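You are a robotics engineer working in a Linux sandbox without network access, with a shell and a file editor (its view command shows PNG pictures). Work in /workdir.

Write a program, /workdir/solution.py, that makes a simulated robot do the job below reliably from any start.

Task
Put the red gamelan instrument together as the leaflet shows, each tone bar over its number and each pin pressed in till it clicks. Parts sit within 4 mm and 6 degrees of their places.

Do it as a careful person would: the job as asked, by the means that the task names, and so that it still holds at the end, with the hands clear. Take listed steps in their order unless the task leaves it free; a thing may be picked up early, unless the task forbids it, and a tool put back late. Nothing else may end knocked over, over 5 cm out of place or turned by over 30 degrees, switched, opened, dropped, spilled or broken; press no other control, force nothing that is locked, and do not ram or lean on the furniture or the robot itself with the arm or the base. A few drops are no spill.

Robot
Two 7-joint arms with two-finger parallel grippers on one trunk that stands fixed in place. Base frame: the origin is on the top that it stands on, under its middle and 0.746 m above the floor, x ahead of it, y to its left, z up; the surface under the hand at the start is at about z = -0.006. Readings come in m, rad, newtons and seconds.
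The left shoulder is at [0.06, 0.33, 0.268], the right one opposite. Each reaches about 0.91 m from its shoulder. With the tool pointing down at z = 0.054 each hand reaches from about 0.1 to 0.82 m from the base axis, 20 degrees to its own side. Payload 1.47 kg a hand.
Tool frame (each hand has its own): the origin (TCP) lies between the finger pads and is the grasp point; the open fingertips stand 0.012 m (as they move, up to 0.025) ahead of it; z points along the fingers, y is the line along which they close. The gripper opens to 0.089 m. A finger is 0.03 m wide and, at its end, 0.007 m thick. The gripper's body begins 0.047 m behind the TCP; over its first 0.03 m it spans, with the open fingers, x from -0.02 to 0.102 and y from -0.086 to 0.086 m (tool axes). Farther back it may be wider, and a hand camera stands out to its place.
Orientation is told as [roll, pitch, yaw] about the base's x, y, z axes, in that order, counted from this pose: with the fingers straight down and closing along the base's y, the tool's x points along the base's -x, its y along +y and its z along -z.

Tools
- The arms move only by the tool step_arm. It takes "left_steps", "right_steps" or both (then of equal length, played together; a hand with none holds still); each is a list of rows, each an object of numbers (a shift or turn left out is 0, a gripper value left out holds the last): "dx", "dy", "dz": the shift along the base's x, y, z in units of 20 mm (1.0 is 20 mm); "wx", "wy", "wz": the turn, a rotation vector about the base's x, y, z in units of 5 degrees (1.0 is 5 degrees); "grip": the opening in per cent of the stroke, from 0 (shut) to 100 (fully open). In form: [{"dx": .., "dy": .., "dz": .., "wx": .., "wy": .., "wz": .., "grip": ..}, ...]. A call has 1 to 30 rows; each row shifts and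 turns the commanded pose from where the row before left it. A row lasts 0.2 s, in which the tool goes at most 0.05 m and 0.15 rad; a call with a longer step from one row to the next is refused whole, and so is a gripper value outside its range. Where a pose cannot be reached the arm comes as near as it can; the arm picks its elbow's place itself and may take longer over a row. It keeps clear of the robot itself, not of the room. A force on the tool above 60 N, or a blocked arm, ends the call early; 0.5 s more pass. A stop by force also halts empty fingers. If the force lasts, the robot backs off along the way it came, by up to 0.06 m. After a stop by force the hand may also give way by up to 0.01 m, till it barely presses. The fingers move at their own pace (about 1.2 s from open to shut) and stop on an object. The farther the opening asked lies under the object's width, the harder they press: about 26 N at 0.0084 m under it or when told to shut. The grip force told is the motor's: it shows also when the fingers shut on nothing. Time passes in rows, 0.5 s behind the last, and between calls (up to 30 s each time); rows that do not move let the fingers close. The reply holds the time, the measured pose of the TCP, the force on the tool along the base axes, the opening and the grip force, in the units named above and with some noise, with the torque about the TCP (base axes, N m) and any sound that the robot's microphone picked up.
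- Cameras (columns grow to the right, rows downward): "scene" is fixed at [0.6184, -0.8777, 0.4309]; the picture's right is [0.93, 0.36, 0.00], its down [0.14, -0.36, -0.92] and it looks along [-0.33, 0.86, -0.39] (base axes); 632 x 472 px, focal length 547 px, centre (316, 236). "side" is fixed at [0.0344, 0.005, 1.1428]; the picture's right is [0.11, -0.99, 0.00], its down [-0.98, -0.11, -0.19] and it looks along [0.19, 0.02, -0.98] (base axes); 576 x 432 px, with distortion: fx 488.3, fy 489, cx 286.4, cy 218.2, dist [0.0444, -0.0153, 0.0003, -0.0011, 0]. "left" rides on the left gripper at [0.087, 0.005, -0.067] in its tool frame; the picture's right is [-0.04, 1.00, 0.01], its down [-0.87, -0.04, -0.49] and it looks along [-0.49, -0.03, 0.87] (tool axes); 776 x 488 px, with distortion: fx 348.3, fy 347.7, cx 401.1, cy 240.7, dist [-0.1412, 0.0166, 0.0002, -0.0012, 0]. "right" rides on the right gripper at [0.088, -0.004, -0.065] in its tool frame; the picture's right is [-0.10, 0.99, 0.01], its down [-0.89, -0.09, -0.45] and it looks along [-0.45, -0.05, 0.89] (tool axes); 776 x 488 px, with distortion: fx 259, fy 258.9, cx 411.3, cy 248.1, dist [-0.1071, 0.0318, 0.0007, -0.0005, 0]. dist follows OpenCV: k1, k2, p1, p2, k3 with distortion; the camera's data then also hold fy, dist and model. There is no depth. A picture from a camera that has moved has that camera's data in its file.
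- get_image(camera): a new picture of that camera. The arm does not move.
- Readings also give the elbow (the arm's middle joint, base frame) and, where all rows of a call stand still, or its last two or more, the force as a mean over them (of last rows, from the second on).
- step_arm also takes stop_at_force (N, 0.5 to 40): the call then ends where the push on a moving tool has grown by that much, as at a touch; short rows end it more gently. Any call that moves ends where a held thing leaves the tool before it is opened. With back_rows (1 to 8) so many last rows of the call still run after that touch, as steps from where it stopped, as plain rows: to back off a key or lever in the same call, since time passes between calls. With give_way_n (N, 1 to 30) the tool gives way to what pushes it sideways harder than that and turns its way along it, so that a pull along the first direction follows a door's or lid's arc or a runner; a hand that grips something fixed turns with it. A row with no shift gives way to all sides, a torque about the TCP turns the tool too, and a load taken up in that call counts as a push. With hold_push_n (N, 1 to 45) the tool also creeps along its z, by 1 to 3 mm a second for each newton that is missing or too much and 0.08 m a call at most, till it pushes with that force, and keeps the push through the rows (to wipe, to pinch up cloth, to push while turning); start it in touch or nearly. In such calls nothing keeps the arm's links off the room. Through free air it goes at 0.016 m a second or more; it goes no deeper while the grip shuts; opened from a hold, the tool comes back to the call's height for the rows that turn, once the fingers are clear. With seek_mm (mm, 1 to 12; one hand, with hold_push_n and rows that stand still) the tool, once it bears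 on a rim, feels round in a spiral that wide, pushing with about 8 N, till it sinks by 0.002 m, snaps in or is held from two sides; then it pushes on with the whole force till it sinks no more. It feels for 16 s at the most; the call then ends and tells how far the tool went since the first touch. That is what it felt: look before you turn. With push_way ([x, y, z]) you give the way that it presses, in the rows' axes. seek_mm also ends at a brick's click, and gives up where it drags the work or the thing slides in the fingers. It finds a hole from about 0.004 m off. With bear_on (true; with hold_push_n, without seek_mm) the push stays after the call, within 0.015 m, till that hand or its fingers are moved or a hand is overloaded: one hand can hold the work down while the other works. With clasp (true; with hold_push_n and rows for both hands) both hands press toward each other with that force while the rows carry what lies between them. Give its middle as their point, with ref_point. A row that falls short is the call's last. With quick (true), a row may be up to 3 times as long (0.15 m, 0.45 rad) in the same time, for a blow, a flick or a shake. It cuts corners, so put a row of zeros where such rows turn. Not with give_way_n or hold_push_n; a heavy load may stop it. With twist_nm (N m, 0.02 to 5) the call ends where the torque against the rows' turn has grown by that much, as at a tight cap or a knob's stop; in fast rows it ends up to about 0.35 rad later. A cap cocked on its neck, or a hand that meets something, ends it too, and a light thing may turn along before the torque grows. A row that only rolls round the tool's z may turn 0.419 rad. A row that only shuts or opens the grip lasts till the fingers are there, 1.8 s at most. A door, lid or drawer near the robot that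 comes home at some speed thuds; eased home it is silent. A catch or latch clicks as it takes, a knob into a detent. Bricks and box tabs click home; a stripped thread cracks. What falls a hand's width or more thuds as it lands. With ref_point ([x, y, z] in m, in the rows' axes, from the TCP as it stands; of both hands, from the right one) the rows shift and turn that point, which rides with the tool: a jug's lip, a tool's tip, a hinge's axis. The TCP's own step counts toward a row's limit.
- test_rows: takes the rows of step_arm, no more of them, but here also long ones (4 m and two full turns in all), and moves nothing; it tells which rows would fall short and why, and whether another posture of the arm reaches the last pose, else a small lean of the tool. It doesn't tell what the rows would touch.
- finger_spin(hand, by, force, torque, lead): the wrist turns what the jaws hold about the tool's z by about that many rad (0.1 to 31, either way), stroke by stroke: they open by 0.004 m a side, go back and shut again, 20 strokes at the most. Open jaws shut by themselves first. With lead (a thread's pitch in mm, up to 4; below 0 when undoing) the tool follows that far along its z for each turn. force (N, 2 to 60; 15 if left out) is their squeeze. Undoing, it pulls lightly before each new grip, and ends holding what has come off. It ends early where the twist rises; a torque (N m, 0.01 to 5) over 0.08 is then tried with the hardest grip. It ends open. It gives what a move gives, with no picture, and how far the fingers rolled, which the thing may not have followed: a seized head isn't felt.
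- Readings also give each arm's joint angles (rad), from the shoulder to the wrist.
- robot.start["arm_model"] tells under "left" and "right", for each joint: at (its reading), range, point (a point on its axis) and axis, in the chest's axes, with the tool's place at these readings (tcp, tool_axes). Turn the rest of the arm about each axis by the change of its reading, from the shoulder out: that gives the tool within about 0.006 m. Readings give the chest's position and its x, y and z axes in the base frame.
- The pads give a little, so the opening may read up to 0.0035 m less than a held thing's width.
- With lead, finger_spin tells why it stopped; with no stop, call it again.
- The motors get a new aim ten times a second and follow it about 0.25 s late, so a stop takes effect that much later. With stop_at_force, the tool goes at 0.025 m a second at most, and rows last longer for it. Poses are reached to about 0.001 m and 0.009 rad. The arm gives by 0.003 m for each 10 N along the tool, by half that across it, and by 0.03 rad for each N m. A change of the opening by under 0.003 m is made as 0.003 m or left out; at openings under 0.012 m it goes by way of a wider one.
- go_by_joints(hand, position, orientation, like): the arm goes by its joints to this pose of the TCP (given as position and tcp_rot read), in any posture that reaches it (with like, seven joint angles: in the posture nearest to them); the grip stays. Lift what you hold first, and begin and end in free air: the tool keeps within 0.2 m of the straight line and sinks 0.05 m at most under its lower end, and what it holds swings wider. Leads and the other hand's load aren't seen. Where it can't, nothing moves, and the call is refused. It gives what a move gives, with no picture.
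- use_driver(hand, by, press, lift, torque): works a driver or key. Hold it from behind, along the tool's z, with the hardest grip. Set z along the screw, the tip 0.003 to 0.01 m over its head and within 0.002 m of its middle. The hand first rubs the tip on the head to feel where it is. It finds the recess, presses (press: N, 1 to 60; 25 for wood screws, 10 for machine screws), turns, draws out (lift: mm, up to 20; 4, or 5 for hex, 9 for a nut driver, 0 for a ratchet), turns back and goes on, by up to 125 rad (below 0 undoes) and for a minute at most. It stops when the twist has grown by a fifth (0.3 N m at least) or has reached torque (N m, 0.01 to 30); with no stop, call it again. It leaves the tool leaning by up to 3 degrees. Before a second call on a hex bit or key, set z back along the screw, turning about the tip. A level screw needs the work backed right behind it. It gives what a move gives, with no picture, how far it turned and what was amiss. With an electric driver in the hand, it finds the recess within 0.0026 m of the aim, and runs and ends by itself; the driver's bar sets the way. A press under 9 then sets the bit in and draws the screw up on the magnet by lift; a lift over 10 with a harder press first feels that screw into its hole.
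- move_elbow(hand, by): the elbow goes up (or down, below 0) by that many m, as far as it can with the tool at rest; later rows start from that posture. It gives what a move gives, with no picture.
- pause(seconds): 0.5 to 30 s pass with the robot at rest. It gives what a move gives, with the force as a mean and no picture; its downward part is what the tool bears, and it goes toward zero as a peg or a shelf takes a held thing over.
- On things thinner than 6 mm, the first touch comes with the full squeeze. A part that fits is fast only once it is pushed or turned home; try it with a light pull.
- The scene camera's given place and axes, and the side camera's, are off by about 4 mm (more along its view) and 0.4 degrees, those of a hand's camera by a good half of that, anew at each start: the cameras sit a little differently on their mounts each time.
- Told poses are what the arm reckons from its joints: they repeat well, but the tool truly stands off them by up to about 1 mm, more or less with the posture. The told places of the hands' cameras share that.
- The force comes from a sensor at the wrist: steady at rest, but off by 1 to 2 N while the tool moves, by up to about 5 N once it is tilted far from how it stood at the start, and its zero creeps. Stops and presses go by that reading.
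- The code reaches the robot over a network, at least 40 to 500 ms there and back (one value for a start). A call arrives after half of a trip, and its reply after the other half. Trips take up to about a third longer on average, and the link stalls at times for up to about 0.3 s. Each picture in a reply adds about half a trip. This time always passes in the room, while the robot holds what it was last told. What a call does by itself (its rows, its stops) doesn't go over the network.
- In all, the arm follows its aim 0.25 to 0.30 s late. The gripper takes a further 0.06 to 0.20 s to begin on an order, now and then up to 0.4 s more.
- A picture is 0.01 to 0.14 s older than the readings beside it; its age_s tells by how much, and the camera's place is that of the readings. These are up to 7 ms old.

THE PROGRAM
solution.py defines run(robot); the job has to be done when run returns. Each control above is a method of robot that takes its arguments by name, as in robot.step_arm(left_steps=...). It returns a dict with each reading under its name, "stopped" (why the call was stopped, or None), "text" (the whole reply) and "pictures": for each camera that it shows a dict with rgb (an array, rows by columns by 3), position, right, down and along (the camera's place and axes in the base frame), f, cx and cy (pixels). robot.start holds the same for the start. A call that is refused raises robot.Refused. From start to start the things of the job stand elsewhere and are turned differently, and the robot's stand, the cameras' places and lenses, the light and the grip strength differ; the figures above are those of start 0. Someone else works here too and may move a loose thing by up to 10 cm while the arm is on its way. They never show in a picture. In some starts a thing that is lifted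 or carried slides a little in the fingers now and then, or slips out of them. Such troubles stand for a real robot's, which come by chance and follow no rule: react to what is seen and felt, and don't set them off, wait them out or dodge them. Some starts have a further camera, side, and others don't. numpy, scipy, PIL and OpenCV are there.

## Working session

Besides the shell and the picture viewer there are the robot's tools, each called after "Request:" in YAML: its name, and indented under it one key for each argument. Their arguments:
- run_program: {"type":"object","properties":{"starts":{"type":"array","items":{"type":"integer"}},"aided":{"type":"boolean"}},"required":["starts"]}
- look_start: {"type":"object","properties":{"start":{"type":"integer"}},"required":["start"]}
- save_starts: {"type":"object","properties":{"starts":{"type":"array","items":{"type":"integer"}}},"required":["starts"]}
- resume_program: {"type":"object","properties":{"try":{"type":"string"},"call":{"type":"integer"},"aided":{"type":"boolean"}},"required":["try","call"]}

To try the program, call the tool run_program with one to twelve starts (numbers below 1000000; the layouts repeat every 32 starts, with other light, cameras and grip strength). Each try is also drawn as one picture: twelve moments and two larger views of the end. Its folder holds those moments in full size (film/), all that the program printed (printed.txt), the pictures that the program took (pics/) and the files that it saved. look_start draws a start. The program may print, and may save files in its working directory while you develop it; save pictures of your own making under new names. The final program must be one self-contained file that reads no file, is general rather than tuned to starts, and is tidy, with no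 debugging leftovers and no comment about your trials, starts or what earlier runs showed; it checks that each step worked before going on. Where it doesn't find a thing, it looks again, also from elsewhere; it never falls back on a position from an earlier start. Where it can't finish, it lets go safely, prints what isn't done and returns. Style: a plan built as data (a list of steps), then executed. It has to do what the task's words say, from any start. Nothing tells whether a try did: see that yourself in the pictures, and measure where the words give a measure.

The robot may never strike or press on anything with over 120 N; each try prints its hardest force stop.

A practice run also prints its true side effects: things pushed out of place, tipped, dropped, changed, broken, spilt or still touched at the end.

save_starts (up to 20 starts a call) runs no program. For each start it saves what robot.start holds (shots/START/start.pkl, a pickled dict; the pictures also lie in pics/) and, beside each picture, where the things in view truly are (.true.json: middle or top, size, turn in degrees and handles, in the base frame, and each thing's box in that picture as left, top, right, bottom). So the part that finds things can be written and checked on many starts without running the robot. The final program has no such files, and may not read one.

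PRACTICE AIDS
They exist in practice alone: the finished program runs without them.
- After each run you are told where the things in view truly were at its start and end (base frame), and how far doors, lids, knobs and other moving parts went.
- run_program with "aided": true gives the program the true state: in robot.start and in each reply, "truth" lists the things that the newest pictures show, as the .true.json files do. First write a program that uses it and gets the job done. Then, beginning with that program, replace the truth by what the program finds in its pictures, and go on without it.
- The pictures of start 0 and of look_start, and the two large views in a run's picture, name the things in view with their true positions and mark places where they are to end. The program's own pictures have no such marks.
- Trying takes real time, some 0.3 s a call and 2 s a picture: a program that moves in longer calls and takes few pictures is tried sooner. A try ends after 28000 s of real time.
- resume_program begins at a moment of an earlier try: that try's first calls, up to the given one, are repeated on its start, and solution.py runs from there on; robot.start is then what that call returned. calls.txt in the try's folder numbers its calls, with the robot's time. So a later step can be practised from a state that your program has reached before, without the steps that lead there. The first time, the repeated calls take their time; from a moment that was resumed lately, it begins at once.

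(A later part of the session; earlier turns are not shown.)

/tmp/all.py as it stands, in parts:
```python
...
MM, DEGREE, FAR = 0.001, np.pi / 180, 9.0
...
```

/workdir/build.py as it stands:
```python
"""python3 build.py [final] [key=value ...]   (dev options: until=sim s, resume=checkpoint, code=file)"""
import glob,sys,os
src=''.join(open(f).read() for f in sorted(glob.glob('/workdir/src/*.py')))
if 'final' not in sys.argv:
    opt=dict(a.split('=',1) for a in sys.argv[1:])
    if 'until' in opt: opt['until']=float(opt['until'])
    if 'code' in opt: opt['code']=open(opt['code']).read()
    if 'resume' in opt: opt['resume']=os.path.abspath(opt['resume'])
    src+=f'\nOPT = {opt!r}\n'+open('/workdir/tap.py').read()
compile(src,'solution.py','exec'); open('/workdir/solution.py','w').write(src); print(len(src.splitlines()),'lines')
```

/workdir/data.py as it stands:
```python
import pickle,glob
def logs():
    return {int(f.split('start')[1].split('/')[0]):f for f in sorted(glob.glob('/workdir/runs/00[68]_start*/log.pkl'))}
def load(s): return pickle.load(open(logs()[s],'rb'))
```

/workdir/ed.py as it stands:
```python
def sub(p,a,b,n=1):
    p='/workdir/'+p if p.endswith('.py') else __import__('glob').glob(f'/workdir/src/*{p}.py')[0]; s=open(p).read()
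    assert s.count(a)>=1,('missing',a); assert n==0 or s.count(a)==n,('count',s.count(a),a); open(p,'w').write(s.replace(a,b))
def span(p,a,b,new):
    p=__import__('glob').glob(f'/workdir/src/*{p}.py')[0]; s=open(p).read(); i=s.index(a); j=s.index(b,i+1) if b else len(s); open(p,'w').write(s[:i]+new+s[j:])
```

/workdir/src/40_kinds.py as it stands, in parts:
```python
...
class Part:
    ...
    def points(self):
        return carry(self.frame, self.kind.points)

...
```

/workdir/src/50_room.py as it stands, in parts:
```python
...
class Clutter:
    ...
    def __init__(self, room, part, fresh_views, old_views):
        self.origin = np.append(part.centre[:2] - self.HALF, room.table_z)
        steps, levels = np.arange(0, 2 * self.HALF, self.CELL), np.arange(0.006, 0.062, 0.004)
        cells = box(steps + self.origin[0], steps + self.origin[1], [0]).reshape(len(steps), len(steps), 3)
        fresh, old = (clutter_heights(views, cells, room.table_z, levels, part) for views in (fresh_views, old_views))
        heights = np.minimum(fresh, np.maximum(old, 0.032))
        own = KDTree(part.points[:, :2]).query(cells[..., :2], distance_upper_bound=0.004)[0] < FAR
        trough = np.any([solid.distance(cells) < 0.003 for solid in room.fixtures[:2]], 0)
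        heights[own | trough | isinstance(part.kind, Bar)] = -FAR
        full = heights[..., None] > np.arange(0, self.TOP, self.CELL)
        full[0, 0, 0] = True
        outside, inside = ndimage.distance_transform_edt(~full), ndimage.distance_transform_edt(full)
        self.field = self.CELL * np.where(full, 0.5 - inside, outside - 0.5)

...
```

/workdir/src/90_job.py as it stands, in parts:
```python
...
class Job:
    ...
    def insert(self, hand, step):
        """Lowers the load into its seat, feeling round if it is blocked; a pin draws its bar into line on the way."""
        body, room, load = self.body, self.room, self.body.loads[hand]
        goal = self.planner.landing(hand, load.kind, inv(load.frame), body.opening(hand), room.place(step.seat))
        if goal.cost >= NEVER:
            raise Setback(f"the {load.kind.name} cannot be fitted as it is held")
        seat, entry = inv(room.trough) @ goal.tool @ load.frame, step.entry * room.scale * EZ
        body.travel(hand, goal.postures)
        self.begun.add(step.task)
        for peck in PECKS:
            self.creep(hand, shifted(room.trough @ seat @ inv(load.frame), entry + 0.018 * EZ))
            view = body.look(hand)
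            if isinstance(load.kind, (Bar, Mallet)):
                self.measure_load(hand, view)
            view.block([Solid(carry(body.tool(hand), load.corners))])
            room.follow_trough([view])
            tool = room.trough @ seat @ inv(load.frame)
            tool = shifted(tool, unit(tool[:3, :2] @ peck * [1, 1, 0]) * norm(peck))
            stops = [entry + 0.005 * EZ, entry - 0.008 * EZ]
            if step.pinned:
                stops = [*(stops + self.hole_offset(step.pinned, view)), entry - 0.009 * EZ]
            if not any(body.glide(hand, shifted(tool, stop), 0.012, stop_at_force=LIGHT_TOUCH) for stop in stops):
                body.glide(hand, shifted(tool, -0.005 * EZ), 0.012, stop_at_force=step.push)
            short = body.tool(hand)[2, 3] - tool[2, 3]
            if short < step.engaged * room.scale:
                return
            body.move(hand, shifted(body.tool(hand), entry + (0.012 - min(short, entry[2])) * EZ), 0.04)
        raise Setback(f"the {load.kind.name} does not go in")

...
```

```bash
cd /workdir && cat > /tmp/e.py <<'E'
from ed import *
sub('job','isinstance(load.kind, (Bar, Mallet))','isinstance(load.kind, Bar)')
sub('room','own = KDTree(part.points[:, :2]).query(cells[..., :2], distance_upper_bound=0.004)[0] < FAR','own = ndimage.binary_fill_holes(KDTree(part.points[:, :2]).query(cells[..., :2])[0] < 0.004)')
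E
PYTHONPATH=. python3 /tmp/e.py && python3 build.py && cat tap.py && cat lg evl && df -h /workdir | tail -1 && du -sh runs
```

```text
1952 lines

# ======================= development tap (never in the final file) =======================
import pickle, time, os, sys, io, traceback, types
np.set_printoptions(precision=1, suppress=True, linewidth=200)
G = globals(); D = types.SimpleNamespace(n=0, t=0, log=None, job=None, plan=None, ev=0, truth=None, t0=time.time())
def say(*a):
    if D.log: print(f"[{D.n} {D.t:.0f}s]", *a, file=D.log, flush=True)
    else: print(*a)
class Pk(pickle.Pickler):
    def persistent_id(self, o):
        if isinstance(o, View): return ('view', o.path, o.frame.tolist(), getattr(o, 'gains', None), o.depth.astype(np.float16).tobytes())
        if isinstance(o, Kind): return ('kind', o.name, float(o.scale))
        if isinstance(o, Tap): return ('robot',)
        if isinstance(o, Step): return ('step', o.task, float(o.kind.scale))
        if isinstance(o, (Way, Goal, Step, Meeting)): return ('tuple', type(o).__name__, tuple(o))
        if isinstance(o, type) and G.get(o.__name__) is o and o.__name__ in OWN: return ('class', o.__name__)
OWN = 'Part Room Body Stock Planner Job Arm Solid Clutter'.split()
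KINDS, VIEWS = {}, {}
def plan_of(scale):
    if scale not in KINDS: KINDS[scale] = _build_plan(scale)
    return KINDS[scale]
_build_plan = build_plan
def build_plan(scale): return plan_of(float(scale))
class Un(pickle.Unpickler):
    def persistent_load(self, p):
        if p[0] == 'view':
            if p[1] not in VIEWS:
                cam, pic = pickle.load(open(p[1], 'rb')); pic['rgb'] = cv2.imdecode(pic['rgb'], 1)
                v = View.__new__(View); _view_init(v, cam, pic, [], MAST[:1]); v.path = p[1]; v.raw = pic['rgb']
                v.correct(inv(v.frame) @ np.array(p[2]), np.ones(3) if p[3] is None else p[3])
                v.depth = np.frombuffer(p[4], np.float16).astype(float).reshape(v.depth.shape); VIEWS[p[1]] = v
            return VIEWS[p[1]]
        if p[0] == 'kind': return next(s.kind for s in plan_of(p[2]) if s.kind.name == p[1])
        if p[0] == 'step': return next(s for s in plan_of(p[2]) if s.task == p[1])
        if p[0] == 'tuple': return G[p[1]](*p[2]) if len(p[2]) == len(G[p[1]]._fields) else p[2]
        return G[p[1]] if p[0] == 'class' else None
def dump(o, f):
    import gzip
    with gzip.open(f, 'wb', 1) as h: Pk(h).dump(o)
def undump(f):
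    import gzip
    return Un(gzip.open(f, 'rb')).load()
_view_init, _correct = View.__init__, View.correct
def view_init(self, camera, picture, solids, balls):
    _view_init(self, camera, picture, solids, balls)
    if D.log:
        self.path = f'{D.dir}/v{D.n}.pkl'; pickle.dump((camera, dict(picture, rgb=cv2.imencode('.png', picture['rgb'], [cv2.IMWRITE_PNG_COMPRESSION, 1])[1])), open(f'd/v{D.n}.pkl', 'wb'))
def correct(self, fix, gains): self.gains = np.array(gains).tolist(); _correct(self, fix, gains)
View.__init__, View.correct = view_init, correct
class Halt(BaseException): pass
class Tap:
    def __init__(s, robot): s.robot, s.start, s.Refused = robot, robot.start, robot.Refused
    def __getattr__(s, name):
        def f(**k):
            D.n += 1
            try: r = getattr(s.robot, name)(**k)
            except s.Refused as e: say('REFUSED', name, k, e); raise
            if r.get('truth'): D.truth = r['truth']
            if name == 'get_image':
                for h, load in (D.job.body.loads.items() if hasattr(D.job, 'stock') and r.get('truth') else []):
                    if load and h == k['camera']:
                        T = D.job.body.tool(h); mid = {'pin': (0, -17, 0), 'scroll': (-12.5, 25, 0)}.get(load.kind.name, (0, 0, 0)); c = carry(T @ load.frame, np.array(mid) * MM * load.kind.scale)
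                        t = min(r['truth'], key=lambda t: norm(t['centre'] - c))
                        if norm(t['centre'] - c) < 0.05: say('   . HELD', load.kind.name, (t['centre'] - c) @ T[:3, :3] * 1e3, 'tilt', t.get('tilt'))
                return r
            D.t = r['time']; h = k.get('hand') or ('left' if 'left_steps' in k else 'right')
            extra = {a: b for a, b in r.items() if not a.startswith(('left', 'right', 'chest', 'head')) and a not in ('time', 'text', 'pictures', 'truth') and b}
            rows = k.get(h + '_steps', [])
            d = np.sum([[w.get(a, 0) * 20 for a in ('dx', 'dy', 'dz')] for w in rows], 0) if rows else ''
            say('   .', h[0], name[:2], d, *[f'{a[:9]}={b}' for a, b in k.items() if np.isscalar(b) and a != 'hand'], 'p', np.array(r[h + '_position']) * 1e3, 'F', np.array(r[h + '_contact_force']),
                f"w {r[h + '_gripper_width'] * 1e3:.1f}", *['TOUCH' if 'as much as was asked' in str(b) else f'{a}: {b}' for a, b in extra.items() if not a.startswith(('stopped ', 'stops so'))])
            if extra: print(D.n, r['text'], file=open('texts.txt', 'a'))
            if D.t > OPT.get('until', 1e9): raise Halt
            return r
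        return f
def tw(f): return np.r_[f[:3, 3] * 1e3, np.degrees(Rotation.from_matrix(f[:3, :3]).as_rotvec())]
def show(o):
    if isinstance(o, Part): return f'<{o.kind.name} {o.centre * 1e3} {o.score:.2f}>'
    if isinstance(o, Way): return f'Way({o.cost:.1f} {o.hand} ' + (f"use {o.grasp['use']} c {o.grasp['cost']:.1f} w {o.grasp['width'] * 1e3:.0f} o {o.opening * 1e3:.0f})" if o.hand else ')')
    if isinstance(o, Goal): return f'Goal({o.cost:.1f} lean {np.degrees(lean(o.tool)):.0f})'
    if isinstance(o, Step): return o.task
    if isinstance(o, Kind): return o.name
    if isinstance(o, (list, tuple)): return ' '.join(filter(None, map(show, o)))
    if isinstance(o, (str, bool, np.bool_)): return str(o)
    if isinstance(o, float): return f'{o:.4g}'
    return ''
def watch(cls, name, save=False, before=None, after=None):
    if not hasattr(cls, name): return
    inner = getattr(cls, name)
    def f(self, *a, **k):
        tag = ''
        if save and D.log: D.ev += 1; tag = f'e{D.ev}'; dump(dict(job=D.job, args=a, n=D.n, truth=D.truth), f'd/{tag}_{name}.gz')
        pre = before(self, *a) if before else None; t = time.process_time(); A = show(a)
        if name in ('carry_out', 'pick_up', 'hand_over', 'insert', 'press', 'set_down'): say('>>', name, tag, A)
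        try: r = inner(self, *a, **k)
        except Setback as e: say('!!', name, tag, e); raise
        if name not in ('carry_out', 'pick_up', 'hand_over', 'insert', 'press', 'set_down'):
            say(name, tag, A, '->', after(self, pre, r, *a) if after else show(r), f'({time.process_time() - t:.1f}s)')
        return r
    setattr(cls, name, f)
def install():
    for n in ('carry_out', 'pick_up', 'hand_over', 'insert', 'set_down'): watch(Job, n, True)
    watch(Job, 'press'); watch(Stock, 'take_stock', True); watch(Planner, 'choose', True); watch(Stock, 'sits', True); watch(Kind, 'seen_near', False, None, lambda s, p, r, v, f: None if r is None else tw(inv(f) @ r))
    watch(Job, 'measure_load', True, lambda s, h, *a: s.body.loads[h].frame, lambda s, p, r, h, *a: f'{tw(pose(at=-0.018 * EZ) @ s.body.loads[h].frame @ inv(p) @ pose(at=0.018 * EZ))}')
    watch(Room, 'follow_trough', False, lambda s, *a: s.trough, lambda s, p, r, *a: tw(inv(p) @ s.trough))
_run, _job_init = run, Job.__init__
def job_init(self, robot): D.job = self; _job_init(self, robot)
Job.__init__ = job_init
def run(robot):
    os.makedirs('d', exist_ok=True); D.log = open('log.txt', 'w'); D.dir = '/workdir/runs/' + os.path.basename(os.getcwd()) + '/d'; install(); tap = Tap(robot)
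    say(os.getcwd())
    try:
        if OPT.get('resume'):
            c = undump(OPT['resume']); job = D.job = c['job']; job.body.robot = tap; job.__dict__.setdefault('begun', set()); D.n = c['n']
            job.body.call('pause', seconds=0.5)
            if OPT.get('code'): exec(OPT["code"], dict(G, job=job, c=c, plan=build_plan(job.room.scale), robot=tap))
            else: job.attempts[c['args'][0].task] -= 1; job.execute(build_plan(job.room.scale))
        else:
            if OPT.get('only'):
                ex = Job.execute; Job.execute = lambda s, plan: ex(s, [plan[int(k)] for k in OPT['only'].split(',')])
            _run(tap)
    except Halt: print('halted')
    except Exception: traceback.print_exc(file=D.log); D.log.flush(); print(traceback.format_exc()[-600:]); dump(dict(job=D.job, n=D.n), 'd/crash.gz')
    import resource
    print(f'real {time.time() - D.t0:.0f} cpu {time.process_time():.0f} sim {D.t:.0f} calls {D.n} MB {resource.getrusage(0).ru_maxrss // 1000}')
#!/bin/bash
# lg run from to : log lines by call number
awk -v a=$2 -v b=$3 '{n=substr($1,2)+0; if(n>=a&&n<=b) print}' runs/$1/log.txt | sed "s/{'stopped': .stopped in row \([0-9]*\) ([a-z]* hand): the force on the tool changed.*tool got./STOP\1/; s/   \. / /; s/\[ */[/g; s/  */ /g; s/stop_at_f/sf/" | cut -c1-${4:-170}
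#!/bin/bash
# evl run from to [width]: events only
awk -v a=$2 -v b=$3 '{n=substr($1,2)+0; if(n>=a&&n<=b) print}' runs/$1/log.txt | grep -v '   \. [lr] ' | grep -v 'follow_trough  ->\|>> pick_up' | sed "s/\[ */[/g; s/  */ /g; s/tone bar/b/g; s/\([0-9]\{2,\}\)\.[0-9]*\([] ]\)/\1\2/g; s/ ([0-9.]*s)//" | cut -c1-${4:-150}
/dev/vda        252G  8.1G   74G  10% /
6.0G	runs
```

Request:
run_program:
  starts: [12,0,14,24]
  aided: true

```text
start 12: the program ran to its end; ended at 4251 s after 2703 calls; force stops 0; side effects: saron pin4 was dropped, not set down; picture: runs/018_start12/film.png
truly, at the start (base frame, m): saron trough middle [0.269, 0.181, 0.035], turned -87.0 degrees; tone bar middle [0.199, 0.564, 0.022], turned -21.0 degrees; tone bar middle [0.148, 0.586, 0.022], turned 154.0 degrees; tone bar middle [0.278, -0.207, 0.024], turned 178.0 degrees; tone bar middle [0.296, 0.562, 0.022], turned -6.0 degrees; tone bar middle [0.365, -0.202, 0.024], turned -3.0 degrees; tone bar middle [0.397, 0.562, 0.022], turned -33.0 degrees; tone bar middle [0.225, -0.209, 0.024], turned -5.0 degrees; end scroll middle [0.573, 0.498, 0.018], turned -35.0 degrees; end scroll middle [0.567, -0.118, 0.018], turned 114.0 degrees; wooden mallet middle [0.119, -0.115, 0.011], turned -75.0 degrees; bar pin middle [0.485, 0.362, 0.006], turned 32.0 degrees; bar pin middle [0.494, 0.145, 0.006], turned 65.0 degrees; bar pin middle [0.397, 0.05, 0.006], turned 93.0 degrees; bar pin middle [0.396, 0.163, 0.006], turned -92.0 degrees; bar pin middle [0.348, 0.472, 0.006], turned -6.0 degrees
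truly, at the end (base frame, m): saron trough middle [0.269, 0.181, 0.035], turned -87.0 degrees; tone bar middle [0.284, 0.344, 0.058], turned -87.0 degrees; tone bar middle [0.286, 0.29, 0.058], turned -87.0 degrees; tone bar middle [0.289, 0.238, 0.058], turned -87.0 degrees; tone bar middle [0.293, 0.183, 0.058], turned -87.0 degrees; tone bar middle [0.297, 0.129, 0.058], turned -84.0 degrees; tone bar middle [0.299, 0.07, 0.058], turned -80.0 degrees; tone bar middle [0.303, 0.021, 0.058], turned -87.0 degrees; end scroll middle [0.573, 0.498, 0.018], turned -35.0 degrees; end scroll middle [0.567, -0.118, 0.018], turned 114.0 degrees; wooden mallet middle [0.119, -0.115, 0.011], turned -75.0 degrees; bar pin middle [0.246, 0.234, 0.055], turned 103.0 degrees; bar pin middle [0.24, 0.288, 0.055], turned -38.0 degrees; bar pin middle [0.233, 0.341, 0.056], turned -146.0 degrees; bar pin middle [0.291, -0.064, 0.022], turned -136.0 degrees; bar pin middle [0.252, 0.18, 0.055], turned -90.0 degrees
Trying to press in the pin of tone bar 5: the pin did not click home
Trying to press in the pin of tone bar 5: go_by_joints was refused: it found no way there; nothing moved
Trying to press in the pin of tone bar 5: the pin does not go in
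Trying to press in the pin of tone bar 5: the fingers did not get hold of the pin
Trying to press in the pin of tone bar 5: the fingers did not get hold of the pin
Trying to press in the pin of tone bar 5: the fingers did not get hold of the pin
Trying to press in the pin of tone bar 5: the pin does not go in
Trying to press in the pin of tone bar 5: tone bar 5 has left its place
Trying to press in the pin of tone bar 5: the pin does not go in
Trying to press in the pin of tone bar 6: the pin slipped
Trying to press in the pin of tone bar 6: the pin did not click home
Trying to press in the pin of tone bar 6: the pin did not click home
Trying to press in the pin of tone bar 6: the pin is no longer where it was
Trying to press in the pin of tone bar 6: the pin did not click home
Trying to press in the pin of tone bar 6: the pin is no longer where it was
Trying to press in the pin of tone bar 6: the fingers cannot get at the pin
Trying to press in the pin of tone bar 6: the pin did not click home
Trying to press in the pin of tone bar 6: tone bar 6 has left its place
Trying to lay tone bar 6 over its number: the tone bar 6 slipped
Trying to lay tone bar 6 over its number: no tone bar 6 is in sight
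Trying to lay tone bar 6 over its number: no tone bar 6 is in sight
Trying to lay tone bar 6 over its number: no tone bar 6 is in sight
Trying to lay tone bar 6 over its number: no tone bar 6 is in sight
Trying to lay tone bar 6 over its number: no tone bar 6 is in sight
Trying to lay tone bar 6 over its number: no tone bar 6 is in sight
Trying to lay tone bar 6 over its number: no tone bar 6 is in sight
Trying to lay tone bar 6 over its number: no tone bar 6 is in sight
Trying to lay tone bar 6 over its number: no tone bar 6 is in sight
Trying to lay tone bar 6 over its number: no tone bar 6 is in sight
Not done: lay tone bar 6 over its number; press in the pin of tone bar 6; press in the pin of tone bar 7; fit the left scroll; fit the right scroll; lay the mallet in its cradles
real 7070 cpu 988 sim 4250 calls 2703 MB 719

start 0: the program ran to its end; ended at 6734 s after 3971 calls; force stops 0; side effects: saron pin5 was dropped, not set down; picture: runs/018_start0/film.png
truly, at the start (base frame, m): saron trough middle [0.297, 0.015, 0.035], turned -89.0 degrees; tone bar middle [0.277, -0.403, 0.019], turned 180.0 degrees; tone bar middle [0.152, 0.414, 0.017], turned 179.0 degrees; tone bar middle [0.334, -0.412, 0.019], turned 1.0 degrees; tone bar middle [0.304, 0.417, 0.017], turned 0.0 degrees; tone bar middle [0.233, 0.411, 0.017], turned -12.0 degrees; tone bar middle [0.375, 0.445, 0.017], turned -3.0 degrees; tone bar middle [0.21, -0.392, 0.019], turned 176.0 degrees; end scroll middle [0.512, 0.3, 0.015], turned -77.0 degrees; end scroll middle [0.474, -0.193, 0.051], turned 112.0 degrees; wooden mallet middle [0.437, -0.363, 0.024], turned -108.0 degrees; bar pin middle [0.595, 0.387, 0.002], turned -128.0 degrees; bar pin middle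 [0.168, 0.026, 0.002], turned -86.0 degrees; bar pin middle [0.498, 0.433, 0.002], turned 137.0 degrees; bar pin middle [0.5, -0.058, 0.002], turned -115.0 degrees; bar pin middle [0.416, 0.051, 0.002], turned -159.0 degrees
truly, at the end (base frame, m): saron trough middle [0.297, 0.015, 0.035], turned -89.0 degrees; tone bar middle [0.321, 0.2, 0.061], turned -89.0 degrees; tone bar middle [0.321, 0.138, 0.061], turned -89.0 degrees; tone bar middle [0.323, 0.076, 0.061], turned -89.0 degrees; tone bar middle [0.324, 0.015, 0.061], turned -89.0 degrees; tone bar middle [0.325, -0.047, 0.061], turned -89.0 degrees; tone bar middle [0.327, -0.108, 0.061], turned -89.0 degrees; tone bar middle [0.327, -0.17, 0.061], turned -89.0 degrees; end scroll middle [0.512, 0.3, 0.015], turned -77.0 degrees; end scroll middle [0.474, -0.193, 0.051], turned 112.0 degrees; wooden mallet middle [0.437, -0.363, 0.024], turned -108.0 degrees; bar pin middle [0.268, 0.137, 0.057], turned 79.0 degrees; bar pin middle [0.283, -0.047, 0.058], turned -120.0 degrees; bar pin middle [0.273, 0.076, 0.057], turned 92.0 degrees; bar pin middle [0.278, 0.014, 0.057], turned 35.0 degrees; bar pin middle [0.394, 0.093, 0.069], turned -120.0 degrees
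Trying to lay tone bar 2 over its number: the tone bar 2 has turned in the fingers
Trying to lay tone bar 2 over its number: the tone bar 2 slipped
Trying to press in the pin of tone bar 4: the pin slipped
Trying to press in the pin of tone bar 5: the fingers did not get hold of the pin
Trying to press in the pin of tone bar 5: the pin slipped
Trying to press in the pin of tone bar 6: the pin is no longer where it was
Trying to press in the pin of tone bar 6: go_by_joints was refused: it found no way there; nothing moved
Trying to press in the pin of tone bar 6: the fingers cannot get at the pin
Trying to press in the pin of tone bar 7: the pin is no longer where it was
Trying to press in the pin of tone bar 7: the fingers cannot get at the pin
Trying to press in the pin of tone bar 7: the fingers did not get hold of the pin
Trying to press in the pin of tone bar 7: the fingers cannot get at the pin
Trying to press in the pin of tone bar 7: the fingers cannot get at the pin
Trying to press in the pin of tone bar 7: the fingers cannot get at the pin
Trying to press in the pin of tone bar 7: the pin is no longer where it was
Trying to press in the pin of tone bar 7: the fingers cannot get at the pin
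Trying to press in the pin of tone bar 7: the fingers cannot get at the pin
Trying to press in the pin of tone bar 7: the fingers cannot get at the pin
Trying to press in the pin of tone bar 7: the fingers cannot get at the pin
Trying to press in the pin of tone bar 7: the fingers cannot get at the pin
Not done: press in the pin of tone bar 7; fit the left scroll; fit the right scroll; lay the mallet in its cradles
real 10282 cpu 1589 sim 6734 calls 3971 MB 689

start 14: the program ran to its end; ended at 1345 s after 679 calls; force stops 0; side effects: none; picture: runs/018_start14/film.png
truly, at the start (base frame, m): saron trough middle [0.335, -0.172, 0.034], turned -85.0 degrees; tone bar middle [0.235, 0.165, 0.022], turned -10.0 degrees; tone bar middle [0.383, -0.608, 0.02], turned -14.0 degrees; tone bar middle [0.316, 0.143, 0.022], turned -15.0 degrees; tone bar middle [0.085, 0.174, 0.022], turned -22.0 degrees; tone bar middle [0.441, -0.64, 0.02], turned 174.0 degrees; tone bar middle [0.301, -0.607, 0.02], turned 6.0 degrees; tone bar middle [0.174, 0.163, 0.022], turned -6.0 degrees; end scroll middle [0.46, 0.002, 0.048], turned -84.0 degrees; end scroll middle [0.671, -0.515, 0.016], turned 167.0 degrees; wooden mallet middle [0.561, -0.558, 0.024], turned -113.0 degrees; bar pin middle [0.184, -0.08, 0.004], turned 106.0 degrees; bar pin middle [0.504, 0.092, 0.004], turned -86.0 degrees; bar pin middle [0.554, -0.139, 0.004], turned 149.0 degrees; bar pin middle [0.537, -0.081, 0.004], turned -85.0 degrees; bar pin middle [0.566, -0.206, 0.004], turned 66.0 degrees
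truly, at the end (base frame, m): saron trough middle [0.335, -0.172, 0.034], turned -85.0 degrees; tone bar middle [0.343, -0.007, 0.056], turned -84.0 degrees; tone bar middle [0.348, -0.061, 0.056], turned -85.0 degrees; tone bar middle [0.354, -0.116, 0.056], turned -85.0 degrees; tone bar middle [0.359, -0.17, 0.056], turned -84.0 degrees; tone bar middle [0.364, -0.224, 0.056], turned -84.0 degrees; tone bar middle [0.369, -0.279, 0.056], turned -85.0 degrees; tone bar middle [0.374, -0.333, 0.056], turned -85.0 degrees; end scroll middle [0.379, -0.39, 0.073], turned -85.0 degrees; end scroll middle [0.337, 0.05, 0.073], turned 96.0 degrees; wooden mallet middle [0.257, -0.173, 0.03], turned -85.0 degrees; bar pin middle [0.342, -0.335, 0.053], turned 102.0 degrees; bar pin middle [0.309, -0.12, 0.053], turned 87.0 degrees; bar pin middle [0.334, -0.281, 0.053], turned -83.0 degrees; bar pin middle [0.326, -0.228, 0.053], turned 99.0 degrees; bar pin middle [0.301, -0.066, 0.053], turned 99.0 degrees
Trying to lay tone bar 4 over its number: the fingers did not get hold of the tone bar 4
The instrument is complete.
real 2234 cpu 164 sim 1345 calls 679 MB 424

start 24: the program ran to its end; ended at 1491 s after 807 calls; force stops 0; side effects: none; picture: runs/018_start24/film.png
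truly, at the start (base frame, m): saron trough middle [0.307, 0.194, 0.031], turned -86.0 degrees; tone bar middle [0.271, -0.132, 0.019], turned 166.0 degrees; tone bar middle [0.349, 0.588, 0.019], turned -13.0 degrees; tone bar middle [0.193, 0.604, 0.019], turned -179.0 degrees; tone bar middle [0.28, 0.575, 0.019], turned -4.0 degrees; tone bar middle [0.417, 0.555, 0.019], turned 161.0 degrees; tone bar middle [0.324, -0.175, 0.019], turned -15.0 degrees; tone bar middle [0.202, -0.109, 0.019], turned 145.0 degrees; end scroll middle [0.503, 0.593, 0.013], turned 17.0 degrees; end scroll middle [0.594, -0.126, 0.013], turned -113.0 degrees; wooden mallet middle [0.469, -0.149, 0.022], turned -104.0 degrees; bar pin middle [0.507, 0.146, 0.001], turned 0.0 degrees; bar pin middle [0.539, 0.164, 0.001], turned 7.0 degrees; bar pin middle [0.159, 0.31, 0.002], turned -26.0 degrees; bar pin middle [0.637, -0.009, 0.002], turned 178.0 degrees; bar pin middle [0.523, 0.204, 0.001], turned 67.0 degrees
truly, at the end (base frame, m): saron trough middle [0.307, 0.194, 0.031], turned -86.0 degrees; tone bar middle [0.319, 0.359, 0.054], turned -86.0 degrees; tone bar middle [0.324, 0.304, 0.054], turned -86.0 degrees; tone bar middle [0.327, 0.25, 0.054], turned -86.0 degrees; tone bar middle [0.331, 0.196, 0.054], turned -86.0 degrees; tone bar middle [0.334, 0.141, 0.054], turned -86.0 degrees; tone bar middle [0.338, 0.086, 0.054], turned -86.0 degrees; tone bar middle [0.342, 0.033, 0.054], turned -86.0 degrees; end scroll middle [0.503, 0.593, 0.013], turned 17.0 degrees; end scroll middle [0.594, -0.126, 0.013], turned -113.0 degrees; wooden mallet middle [0.469, -0.149, 0.022], turned -104.0 degrees; bar pin middle [0.275, 0.301, 0.051], turned 93.0 degrees; bar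 pin middle [0.296, 0.139, 0.051], turned 92.0 degrees; bar pin middle [0.159, 0.31, 0.002], turned -26.0 degrees; bar pin middle [0.268, 0.355, 0.051], turned 83.0 degrees; bar pin middle [0.289, 0.193, 0.051], turned 77.0 degrees
Trying to press in the pin of tone bar 4: go_by_joints was refused: it found no way there; nothing moved
Trying to press in the pin of tone bar 6: the fingers did not get hold of the pin
Trying to press in the pin of tone bar 6: the fingers did not get hold of the pin
Trying to press in the pin of tone bar 6: the fingers did not get hold of the pin
Trying to press in the pin of tone bar 6: the fingers did not get hold of the pin
Trying to press in the pin of tone bar 6: the fingers did not get hold of the pin
Trying to press in the pin of tone bar 6: the fingers did not get hold of the pin
Trying to press in the pin of tone bar 6: the fingers did not get hold of the pin
Trying to press in the pin of tone bar 6: the fingers did not get hold of the pin
Trying to press in the pin of tone bar 6: the fingers did not get hold of the pin
Trying to press in the pin of tone bar 6: the pin is no longer where it was
Trying to press in the pin of tone bar 6: the fingers did not get hold of the pin
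Trying to press in the pin of tone bar 6: the fingers did not get hold of the pin
Not done: press in the pin of tone bar 6; press in the pin of tone bar 7; fit the left scroll; fit the right scroll; lay the mallet in its cradles
real 2261 cpu 247 sim 1491 calls 807 MB 513
```

```bash
cd /workdir && ls runs | tail -8 && grep -n '>> carry_out' runs/018_start12/log.txt | head -30 | cut -c1-100
```

```text
016_start22
016_start26
016_start30
017_start15
018_start0
018_start12
018_start14
018_start24
28:[41 56s] >> carry_out e5 lay tone bar 1 over its number
57:[65 128s] >> carry_out e12 lay tone bar 2 over its number
86:[89 169s] >> carry_out e19 lay tone bar 3 over its number
116:[114 213s] >> carry_out e26 lay tone bar 4 over its number
147:[140 260s] >> carry_out e33 lay tone bar 5 over its number
177:[165 307s] >> carry_out e40 lay tone bar 6 over its number
206:[189 348s] >> carry_out e47 lay tone bar 7 over its number
237:[215 395s] >> carry_out e54 press in the pin of tone bar 1
307:[280 520s] >> carry_out e64 press in the pin of tone bar 2
355:[322 598s] >> carry_out e71 press in the pin of tone bar 3
426:[388 726s] >> carry_out e81 press in the pin of tone bar 4
475:[432 803s] >> carry_out e87 press in the pin of tone bar 5
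536:[487 894s] >> carry_out e93 press in the pin of tone bar 5
583:[532 965s] >> carry_out e103 press in the pin of tone bar 5
696:[631 1112s] >> carry_out e112 press in the pin of tone bar 5
729:[664 1164s] >> carry_out e120 press in the pin of tone bar 5
759:[695 1209s] >> carry_out e127 press in the pin of tone bar 5
786:[721 1253s] >> carry_out e133 press in the pin of tone bar 5
937:[852 1468s] >> carry_out e148 press in the pin of tone bar 5
950:[864 1479s] >> carry_out e151 lay tone bar 5 over its number
988:[897 1526s] >> carry_out e159 press in the pin of tone bar 5
1109:[994 1675s] >> carry_out e168 press in the pin of tone bar 5
1134:[1018 1709s] >> carry_out e170 press in the pin of tone bar 6
1152:[1034 1739s] >> carry_out e174 press in the pin of tone bar 6
1314:[1220 2008s] >> carry_out e192 press in the pin of tone bar 6
1339:[1242 2037s] >> carry_out e194 press in the pin of tone bar 6
1417:[1346 2185s] >> carry_out e210 press in the pin of tone bar 6
1449:[1375 2229s] >> carry_out e212 press in the pin of tone bar 6
1557:[1521 2456s] >> carry_out e234 press in the pin of tone bar 6
1606:[1584 2537s] >> carry_out e246 press in the pin of tone bar 6
```

View /workdir/runs/018_start14/film.png

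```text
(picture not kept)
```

```bash
cd /workdir && ./lg 018_start12 432 540 150
```

```text
[432 803s] r st [0. 0. 54.3] p [251.2 179.9 174.4] F [0.1 0.5 -0.1] w 0.0
[432 803s] >> carry_out e87 press in the pin of tone bar 5
[433 806s] r go p [454.6 -278.9 558.4] F [0.2 -0.9 0. ] w 0.0
[434 809s] r go p [215.3 -485.4 559.4] F [0.1 0.5 0. ] w 0.0
[435 811s] l go p [507.4 227.3 205.8] F [0.1 0.9 -0.1] w 14.1
[437 813s] l st [18.7 -68.8 -26.4] p [526.4 159.4 179.9] F [-0.1 0.7 -0.3] w 14.1
[439 814s] l st [-18.7 -63.9 -11.3] p [507.6 96. 169.3] F [-0.3 0.2 -0.1] w 14.1
[440 814s] take_stock e88 pin 0.07 -> <pin [480.5 212.7 6.3] 0.92> (1.3s)
[440 814s] choose e89 <pin [480.5 212.7 6.3] 0.92> -> Way(2.1 left use 1 c 0.0 w 5 o 17) (1.2s)
[440 814s] >> pick_up e90 <pin [480.5 212.7 6.3] 0.92> Way(2.1 left use 1 c 0.0 w 5 o 17)
[441 819s] l go p [484.9 202.1 173.7] F [0.1 0.8 -0.2] w 14.1
[442 821s] l st [0 0 0] p [484.9 202. 173.6] F [0. 0.9 -0.2] w 16.7
[443 825s] l st [-0.4 0. -98.7] sf=6.0 p [484.8 202.2 75.7] F [0.1 1. -0.1] w 16.7
[445 828s] l st [-0.3 -0.2 -50.8] sf=4.0 p [484.4 201.7 25.5] F [-0.1 0.9 0.1] w 16.7
[446 830s] l st [0 0 0] p [484.5 201.6 25.5] F [-0.1 0.9 -0.1] w 4.6
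[447 832s] l st [0. 0. 30.] sf=40 p [484.2 202.2 55.6] F [0.1 1. -0.3] w 4.6
[448 833s] l st [0. 0. 118.3] p [483.5 202.3 173.6] F [-0.1 1. -0.3] w 4.6
[448 833s] >> hand_over e91 left
[449 837s] l go p [288.9 -69.3 187. ] F [0.4 1.2 -0.3] w 4.6
[450 839s] r st [0 0 0] p [215.3 -485.4 559.4] F [0.3 0.5 0. ] w 25.8
[451 841s] r go p [318.8 -156.5 220.7] F [0.3 0.1 0.9] w 25.8
[452 842s] r st [-5.4 16.1 -10.1] p [314.1 -139.9 210.9] F [0.1 0.5 0.6] w 25.8
[453 844s] r st [-9. 23.7 -16. ] sf=4.0 p [304.6 -116.4 194.5] F [0.2 0.2 0.3] w 25.8
[454 845s] r st [0 0 0] p [304.6 -116.2 194.6] F [0. 1.4 1. ] w 13.7
[455 846s] l st [0 0 0] p [288.1 -69.8 186.6] F [0.3 1.4 -0.1] w 14.8
[456 849s] l st [-11.2 23.6 42.7] sf=20 p [277.7 -45.1 229.5] F [0.3 1.1 -0.1] w 14.8
[456 849s] >> insert e92 right press in the pin of tone bar 5
[457 850s] r st [0. 0. 11.1] p [304.5 -116.3 205.2] F [0.3 0.2 0.4] w 13.7
[458 853s] l go p [442. 307.6 600.8] F [-0.3 1.3 -0.3] w 14.8
[459 854s] l go p [215.6 485. 558.9] F [0.2 1.1 -0.3] w 14.8
[460 856s] r go p [322.3 0.4 285.8] F [-0.1 0.7 0.3] w 13.7
[461 858s] r go p [258.4 127. 199.5] F [0. 0.3 -0.1] w 13.7
[462 861s] r st [0.1 -0.3 -60.3] sf=6.0 p [259.1 126.7 140.2] F [0. 0.3 0.3] w 13.7
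[463 861s] follow_trough -> [-2. -2.7 1.8 0. 0. 0.1] (0.0s)
[463 861s] seen_near -> [0.8 1.3 0. -0. 0. 0.7] (0.0s)
[464 863s] r st [-2. 0.6 -12.3] sf=4.0 p [257.1 127.3 127.8] F [0.2 0.2 -0.1] w 13.7
[465 865s] r st [0. 0. -12.9] sf=4.0 p [257.4 127.4 115.6] F [1.4 0.7 0.3] w 13.7
[466 866s] r st [-1.7 1.1 -1.7] sf=4.0 p [256.1 128.2 113.9] F [1.3 0.8 0.5] w 13.7
[467 868s] r st [-0.4 0.3 -25.8] sf=8 p [255.9 128.4 108.9] F [1.8 0.5 0.9] w 13.7 TOUCH
[468 869s] r st [0 0 0] p [255.9 128.4 108.8] F [-0.1 0.2 0. ] w 23.6
[469 871s] r st [0.2 0.1 35. ] sf=20 p [256. 128.8 144.3] F [0.2 0.5 -0.3] w 23.6
[469 871s] >> press right press in the pin of tone bar 5
[470 872s] r st [0 0 0] p [255. 128.5 143.9] F [-0.3 0.3 -0.1] w 0.0
[471 873s] r st [0.3 0. -14.6] sf=6.0 p [255.3 128.7 129.1] F [0.3 0.4 -0.1] w 0.0
[472 876s] r st [0. -0.2 -31.8] sf=3 p [255.6 129.2 119.1] F [-0.4 0.5 0.4] w 0.0 TOUCH
[473 877s] r st [-0.4 -0.5 -3. ] p [255.9 129.1 118.8] F [0.4 0.3 4.5] w 0.0
[474 878s] r st [-0.4 -0.4 -3. ] p [255.9 129.5 118.6] F [-1. -0.2 8.6] w 0.0
[475 879s] r st [-0.8 -0.9 -3. ] p [255.5 129.6 118.7] F [1. 1. 11.6] w 0.0
[476 880s] r st [0.1 -0.7 -3. ] p [255.6 130. 118.7] F [-0.4 -0.8 16.5] w 0.0
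[477 881s] r st [-0.4 -1.6 -3. ] p [255.6 130.1 118.6] F [-1.6 -0.5 20.5] w 0.0
[478 882s] r st [-0.7 -1.6 -3. ] p [255.7 130.1 118.6] F [-1.9 -0.5 25.1] w 0.0
[479 884s] r st [-0.9 -1.6 -3. ] p [255.6 129.9 118.5] F [-1.4 0.5 28.4] w 0.0
[480 885s] r st [-0.7 -1.1 -3. ] p [255.7 130. 118.5] F [-1.3 0.6 32.8] w 0.0
[481 886s] r st [-0.7 -1.2 -3. ] p [255.6 130.1 118.4] F [-0.9 0.5 37.1] w 0.0
[482 887s] r st [-0.5 -1.3 -3. ] p [255.6 130.1 118.4] F [-0.7 0.5 41.3] w 0.0
[483 888s] r st [-0.5 -1.3 -3. ] p [255.9 130.4 118.2] F [-0.7 -0.1 45.9] w 0.0
[484 890s] r st [-0.7 -1.7 -3. ] p [255.8 130.3 118.1] F [-0.8 1. 49.4] w 0.0
[485 891s] r st [-0.7 -1.3 -3. ] p [255.7 130.6 118. ] F [-0.4 1.1 53.8] w 0.0
[486 892s] r st [7.2 15.1 51. ] p [255.3 128.8 131.2] F [0.3 0.5 -0.4] w 0.0
[486 892s] !! press the pin did not click home
[486 892s] !! carry_out e87 the pin did not click home
[487 894s] r st [0. 0. 42.7] p [255.3 128.2 174.3] F [-0.1 0. -0.2] w 0.0
[487 894s] >> carry_out e93 press in the pin of tone bar 5
[488 895s] r go p [303.3 171.2 239. ] F [0.5 1.5 0.1] w 0.0
[490 897s] r st [-12. -69.2 -11.9] p [290.3 101.6 226.4] F [0.2 0.8 0.1] w 0.0
[492 898s] r st [14.6 -54.1 -5.7] p [305.4 47.4 221.2] F [0.7 0.4 -0.3] w 0.0
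[493 898s] follow_trough -> [2.1 2.8 -1.7 0. 0. -0.1] (0.0s)
[493 898s] sits e94 press in the pin of tone bar 5 -> False (0.0s)
[494 901s] r go p [457.8 -314.8 340.3] F [0.1 0.5 0. ] w 0.0
[495 903s] r go p [215.3 -485.6 560. ] F [0. 0.4 -0.1] w 0.0
[496 906s] l go p [271. 251.1 220.8] F [0.4 1.2 0.1] w 14.8
[498 908s] l st [18.5 -68.5 17.8] p [289.6 182.8 238.5] F [0.1 1.2 0.1] w 14.8
[500 910s] l st [-16.9 -79. 23.9] p [272.4 103.7 261.9] F [-0.3 1. 0. ] w 14.8
[501 910s] follow_trough -> [-0.2 0. -0.1 0. 0. -0. ] (0.0s)
[501 910s] seen_near -> [0.2 -1.6 0. -0. 0. 0.3] (0.1s)
[501 910s] sits e95 lay tone bar 5 over its number -> True (0.2s)
[502 912s] l go p [229. 242. 237.8] F [0.3 1.3 0. ] w 14.8
[504 914s] l st [-18.2 -61.6 10.6] p [210.4 179.8 247.6] F [0. 1.2 -0.1] w 14.8
[506 916s] l st [19. -65.8 26.5] p [230.4 114.8 273.8] F [0. 1. -0.2] w 14.8
[507 916s] take_stock e96 pin 0.07 -> (0.3s)
[507 916s] take_stock e97 pin 0.2 -> <pin [396.3 163.3 6.3] 0.93> <pin [101.6 100.4 6.3] 0.90> (2.1s)
[508 916s] REFUSED go_by_joints {'hand': 'left', 'position': [0.1528671908908411, 0.20006206744088673, 0.17736767719865834], 'like': [-0.0955834912233
[509 922s] l go p [160.5 170. 189.2] F [0.6 1. 0. ] w 14.8
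[511 923s] l st [-19.9 -74. 0.6] p [140.8 95.5 189.7] F [0.2 0.8 0.1] w 14.8
[513 925s] l st [31. -64.8 -6.1] p [172.2 31.1 183.9] F [0. 0.8 0.2] w 14.8
[514 925s] take_stock e98 pin 0.07 -> <pin [102.6 100.7 6.3] 0.95> (0.8s)
[514 925s] choose e99 <pin [102.6 100.7 6.3] 0.95> -> Way(1.6 right use 1 c 0.0 w 5 o 17) (1.1s)
[514 925s] >> pick_up e100 <pin [102.6 100.7 6.3] 0.95> Way(1.6 right use 1 c 0.0 w 5 o 17)
[515 930s] l go p [249.5 440.1 560.7] F [-0.1 1.3 -0.2] w 14.8
[516 932s] r go p [369.4 -143.2 547.2] F [-0.1 -1.1 -0.2] w 0.0
[517 934s] r go p [92.1 96.1 173.4] F [0.3 0. -0.3] w 0.0
[518 936s] r st [0 0 0] p [92.4 96. 174.3] F [0.5 0.2 0.1] w 16.7
[519 940s] r st [-0.1 -0.3 -99.4] sf=6.0 p [92.6 95.6 73.7] F [0.3 0.4 -0.1] w 16.7
[521 943s] r st [-0.3 0.1 -48.8] sf=4.0 p [92.6 95.8 24.7] F [0.4 0.3 0. ] w 16.7
[522 945s] r st [0 0 0] p [92.6 95.7 24.6] F [0.3 0.2 -0.2] w 4.6
[523 946s] r st [0. 0. 30.] sf=40 p [92.3 95.8 54.6] F [-0.1 0.3 -0.3] w 4.6
[524 948s] r st [0. 0. 119.3] p [92.5 95.1 174.7] F [0.3 0.2 -0.4] w 4.6
[524 948s] >> hand_over e101 right
[525 948s] REFUSED go_by_joints {'hand': 'right', 'position': [0.3755232021055944, 0.06869113114601255, 0.18629260078526022], 'like': [0.9303161436668
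[525 948s] !! hand_over e101 go_by_joints was refused: it found no way there; nothing moved
[525 948s] !! carry_out e93 go_by_joints was refused: it found no way there; nothing moved
[526 949s] r st [0 0 0] p [92.6 95.2 174.2] F [0.2 0.3 -0.4] w 4.6
[526 949s] >> set_down e102 right
[527 952s] r go p [200. -100.5 173.3] F [0.3 0.5 0. ] w 4.6
[528 958s] r st [0. 0.5 -138.5] sf=6.0 p [200.2 -99.8 36.7] F [0.1 0.2 -0.2] w 4.6
[529 960s] r st [-0.2 -0.2 -51.9] sf=3 p [200.1 -99.7 24.5] F [0.5 0.3 -0.1] w 4.6 TOUCH
[530 961s] r st [0 0 0] p [200.1 -99.6 24.5] F [0.4 0.2 -0.2] w 14.8
[531 963s] r st [0. 0. 30.] sf=20 p [199.8 -100.3 54.9] F [0.3 0.5 -0.4] w 14.8
[532 965s] r st [0. 0. 119.] p [200. -99.8 173.5] F [0.3 0.4 -0.1] w 14.8
[532 965s] >> carry_out e103 press in the pin of tone bar 5
[533 968s] r go p [215.6 -485.3 560.4] F [0.4 0.1 -0.1] w 14.8
[534 970s] l go p [309.1 223.7 227.8] F [0.5 0.9 0.2] w 14.8
[536 973s] l st [-10.9 -72.5 9.8] p [298. 151.9 236.9] F [0.3 0.8 0. ] w 14.8
[538 974s] l st [19.1 -63.8 10. ] p [317.7 87.3 247.8] F [0.1 0.8 0.1] w 14.8
[539 974s] follow_trough -> [0.3 0.3 -0.1 0. 0. -0. ] (0.0s)
[539 974s] sits e104 press in the pin of tone bar 5 -> False (0.0s)
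[540 978s] l go p [297.2 248.1 218.6] F [0.6 1. -0.1] w 14.8
```

```bash
cd /workdir && cat dev.py exp/pp.py exp/pk.py; for r in 018_start12 018_start0 018_start14 018_start24; do echo $r; grep 'follow_trough  ->' runs/$r/log.txt | sed 's/.*\[\([0-9]*\) [0-9]*s\].*-> \[/\1 /; s/\].*//' | awk '{d=sqrt($2*$2+$3*$3); n++; if(d>1.3||$4>1||$4<-1) printf "%s(%s,%s,%s) ", $1,$2,$3,$4} END{print " of",n}'; done
```

```text
import glob,pickle,sys,time
from data import *
from mont import mont
_src=''.join(open(f).read() for f in sorted(glob.glob('/workdir/src/*.py')))+'\nOPT = {}\n'+open('/workdir/tap.py').read()
open('/tmp/all.py','w').write(_src); exec(compile(_src,'/tmp/all.py','exec'))
def ev(run,n): return undump(glob.glob(f'/workdir/runs/{run}/d/e{n}_*')[0])
def evs(run,name): return sorted(glob.glob(f'/workdir/runs/{run}/d/e*_{name}.gz'),key=lambda f:(f.split('/')[3],int(f.split('/e')[-1].split('_')[0])))
np.set_printoptions(precision=3,suppress=True,linewidth=170)
def tool_of(st,h): return pose(Rotation.from_euler('xyz',st[h+'_tcp_rot']).as_matrix()@TOOL_DOWN,st[h+'_position'])
def views_of(s):
    L=load(s); st0=pickle.load(open(f'/workdir/shots/{s}/start.pkl','rb')); arms={h:Arm(h,st0) for h in HANDS}; out=[]
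    for p in L:
        st=p['state']; h=p['cam']; o=OTHER[h]
        balls=np.concatenate([MAST]+[a.column for a in arms.values()]+[arms[k].link_balls(np.array([st[k+'_joint angles']]))[0] for k in HANDS]+[place_balls(tool_of(st,o),hand_balls(0.089))])
        v=View(h,p,[Solid(carry(tool_of(st,h),b)) for b in hand_boxes(st[h+'_gripper_width'],0.003)],balls); v.tag=p['tag']; v.raw=p['rgb']; v.state=st; out.append(v)
    import tru
    return out,tru.truth(s)
def draw(v,segs,scale=2,col=(255,255,255),im=None):
    if im is None: im=cv2.resize(np.ascontiguousarray(v.rgb[...,::-1].astype(np.uint8)),None,fx=scale,fy=scale,interpolation=cv2.INTER_CUBIC)
    P=((v.project(segs)+0.5)*scale-0.5)*16
    for (a,b),ok in zip(P.astype(int),v.sees(segs.mean(1))):
        if ok and a.min()>0 and b.min()>0: cv2.line(im,tuple(a),tuple(((a+b)//2)),col,1,cv2.LINE_AA,4)
    return im
def crop(v,im,p,r,scale=2,out=None):
    c=v.project(np.asarray(p))*scale; r=int(r/norm(p-v.eye)*v.focal[0]*scale)
    c=cv2.getRectSubPix(im,(2*r,2*r),tuple(np.clip(c,0,np.array(im.shape[1::-1])-1).astype(float)))
    return c if out is None else cv2.resize(c,(out,out),interpolation=cv2.INTER_CUBIC if out>2*r else cv2.INTER_AREA)
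def quick_cal(V,t):
    sc=t['size'][0]/0.49; yaw=np.radians(t['yaw'])
    F=pose(turn(EZ,yaw),[*t['centre'][:2],t['foot_top_z'][0]+0.0555*sc])@pose(at=[0,0.025*sc,0])
    def model(p,v):
        k=5+6*HANDS.index(v.camera)
        return carry(v.frame@inv(nudge(p[k:k+6]))@inv(v.frame)@F@pose(turn(EZ,p[3])*(sc+p[4]),p[:3]),TROUGH.segments)
    m=[2*MM,2*MM,3*MM,.005,.005,.005]
    p,q=fit_edges(V,model,TROUGH.paint.tint,[.01,.01,.01,.03,.002]+m+m,[8,6,4,3,2,2])
    for v in V: k=5+6*HANDS.index(v.camera); v.frame=v.frame@nudge(p[k:k+6])
    return F@pose(turn(EZ,p[3]),p[:3]),sc+p[4]
def plane(v,F,sc,xr,yr,res,step=None):
    xs=np.arange(xr[0],xr[1],res); ys=np.arange(yr[1],yr[0],-res)
    X=carry(F,np.stack([*np.meshgrid(xs,ys),np.zeros((len(ys),len(xs)))],-1)*MM*sc); uv=v.project(X).astype(np.float32)
    im=cv2.remap(np.ascontiguousarray(v.raw[...,::-1]),uv[...,0],uv[...,1],cv2.INTER_CUBIC)
    if step:
        for x in np.arange(np.ceil(xr[0]/step)*step,xr[1],step):
            c=int(round((x-xr[0])/res)); im[::5,min(c,im.shape[1]-1)]=255; cv2.putText(im,f'{x:.0f}',(c,10),0,0.35,(0,255,255),1)
        for y in np.arange(np.ceil(yr[0]/step)*step,yr[1],step):
            r=int(round((yr[1]-y)/res)); im[min(r,im.shape[0]-1),::5]=255; cv2.putText(im,f'{y:.0f}',(0,r),0,0.35,(0,255,255),1)
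    return im
import os
def prepared(s):
    f=f'/tmp/prep{s}.pkl'
    if os.path.exists(f):
        D,tr,F,sc=pickle.load(open(f,'rb')); V=[]
        for d in D:
            v=View.__new__(View); v.__dict__.update(d); v.rgb=cv2.GaussianBlur(v.raw.astype(np.float32),(0,0),0.6); v.log=np.log(v.rgb+12); V.append(v)
        return V,tr,F,sc
    import tru
    V,tr=views_of(s); room=Room(); O=[v for v in V if v.tag=='over']; room.find_trough(O); room.find_furniture(O,[Arm(h,tru.start(s)) for h in HANDS])
    for v in V: v.block(room.screens)
    room.calibrate(V); F,sc=room.trough,room.scale
    pickle.dump(([{k:x for k,x in v.__dict__.items() if k not in('rgb','log')} for v in V],tr,F,sc),open(f,'wb')); return V,tr,F,sc
def pic(run,n):
    return cv2.imdecode(pickle.load(open(f'/workdir/runs/{run}/d/v{n}.pkl','rb'))[1]['rgb'],1)[...,::-1].copy()
def over(v,parts,scale=1,im=None,col=(255,0,255)):
    for p in parts: im=draw(v,p.kind.shape.edges(p.frame,v.eye),scale,col,im)
    return im
def raw_view(run,n,job):
    cam,p=pickle.load(open(f'/workdir/runs/{run}/d/v{n}.pkl','rb')); p['rgb']=cv2.imdecode(p['rgb'],1); v=View(cam,p,[],MAST[:1]); v.raw=p['rgb']
    if cam in job.room.camera_fixes: v.correct(*job.room.camera_fixes[cam])
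    return v
# pp.py cols scale run:call ...  (nearest picture at or after the call)
from dev import *
ims=[]
for a in sys.argv[3:]:
    r,n=a.split(':') if ':' in a else (r,a); n=int(n)
    while not os.path.exists(f'/workdir/runs/{r}/d/v{n}.pkl'): n+=1
    im=pic(r,n); cv2.putText(im,f'{r}:{n}',(4,20),0,0.7,(0,255,255),2); ims.append(im)
mont(ims,'v/a.png',int(sys.argv[1]),float(sys.argv[2]))
# pk.py run:e ... : pick_up events: close view with planned fingers, pre-grasp picture, next picture
from dev import *
ims=[]
for a in sys.argv[1:]:
    r,e=a.split(':') if ':' in a else (r,a); c=ev(r,e); job=c['job']; part,way,cl=c['args'][:3]; T=part.frame@way.grasp['tool']
    tr=[(np.array(t['centre'])*1e3,t['yaw']) for t in (c['truth'] or []) if norm(np.array(t['centre'])-part.centre)<0.02]
    print(a,show(part),'true',tr,'table',round(job.room.table_z*1e3,1),'sc',round(job.room.scale,3),'axis',part.frame[:3,1],'lean',np.degrees(lean(T)).round(),'tcp',T[:3,3]*1e3)
    P=carry(T,hand_points(np.array([way.opening]))[0]); P=P[P[:,2]<P[:,2].min()+0.008]
    for v in part.views[:3]:
        im=over(v,[part],4)
        for p in (v.project(P)+.5)*4: cv2.circle(im,tuple(p.astype(int)),1,(0,255,255),-1)
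        im=crop(v,im,part.centre,max(0.05,1.3*part.kind.shape.radius),4,300); cv2.putText(im,a,(4,14),0,0.5,(0,255,255)); ims.append(im)
    while len(ims)%4!=3: ims.append(im*0)
    n=c['n']+1
    while not os.path.exists(f'/workdir/runs/{r}/d/v{n}.pkl'): n+=1
    v=raw_view(r,n,job); ims.append(crop(v,over(v,[part],4),part.centre,max(0.05,1.3*part.kind.shape.radius),4,300))
mont(ims,'v/a.png',4)
018_start12
 of 
018_start0
 of 
018_start14
 of 
018_start24
 of 
```

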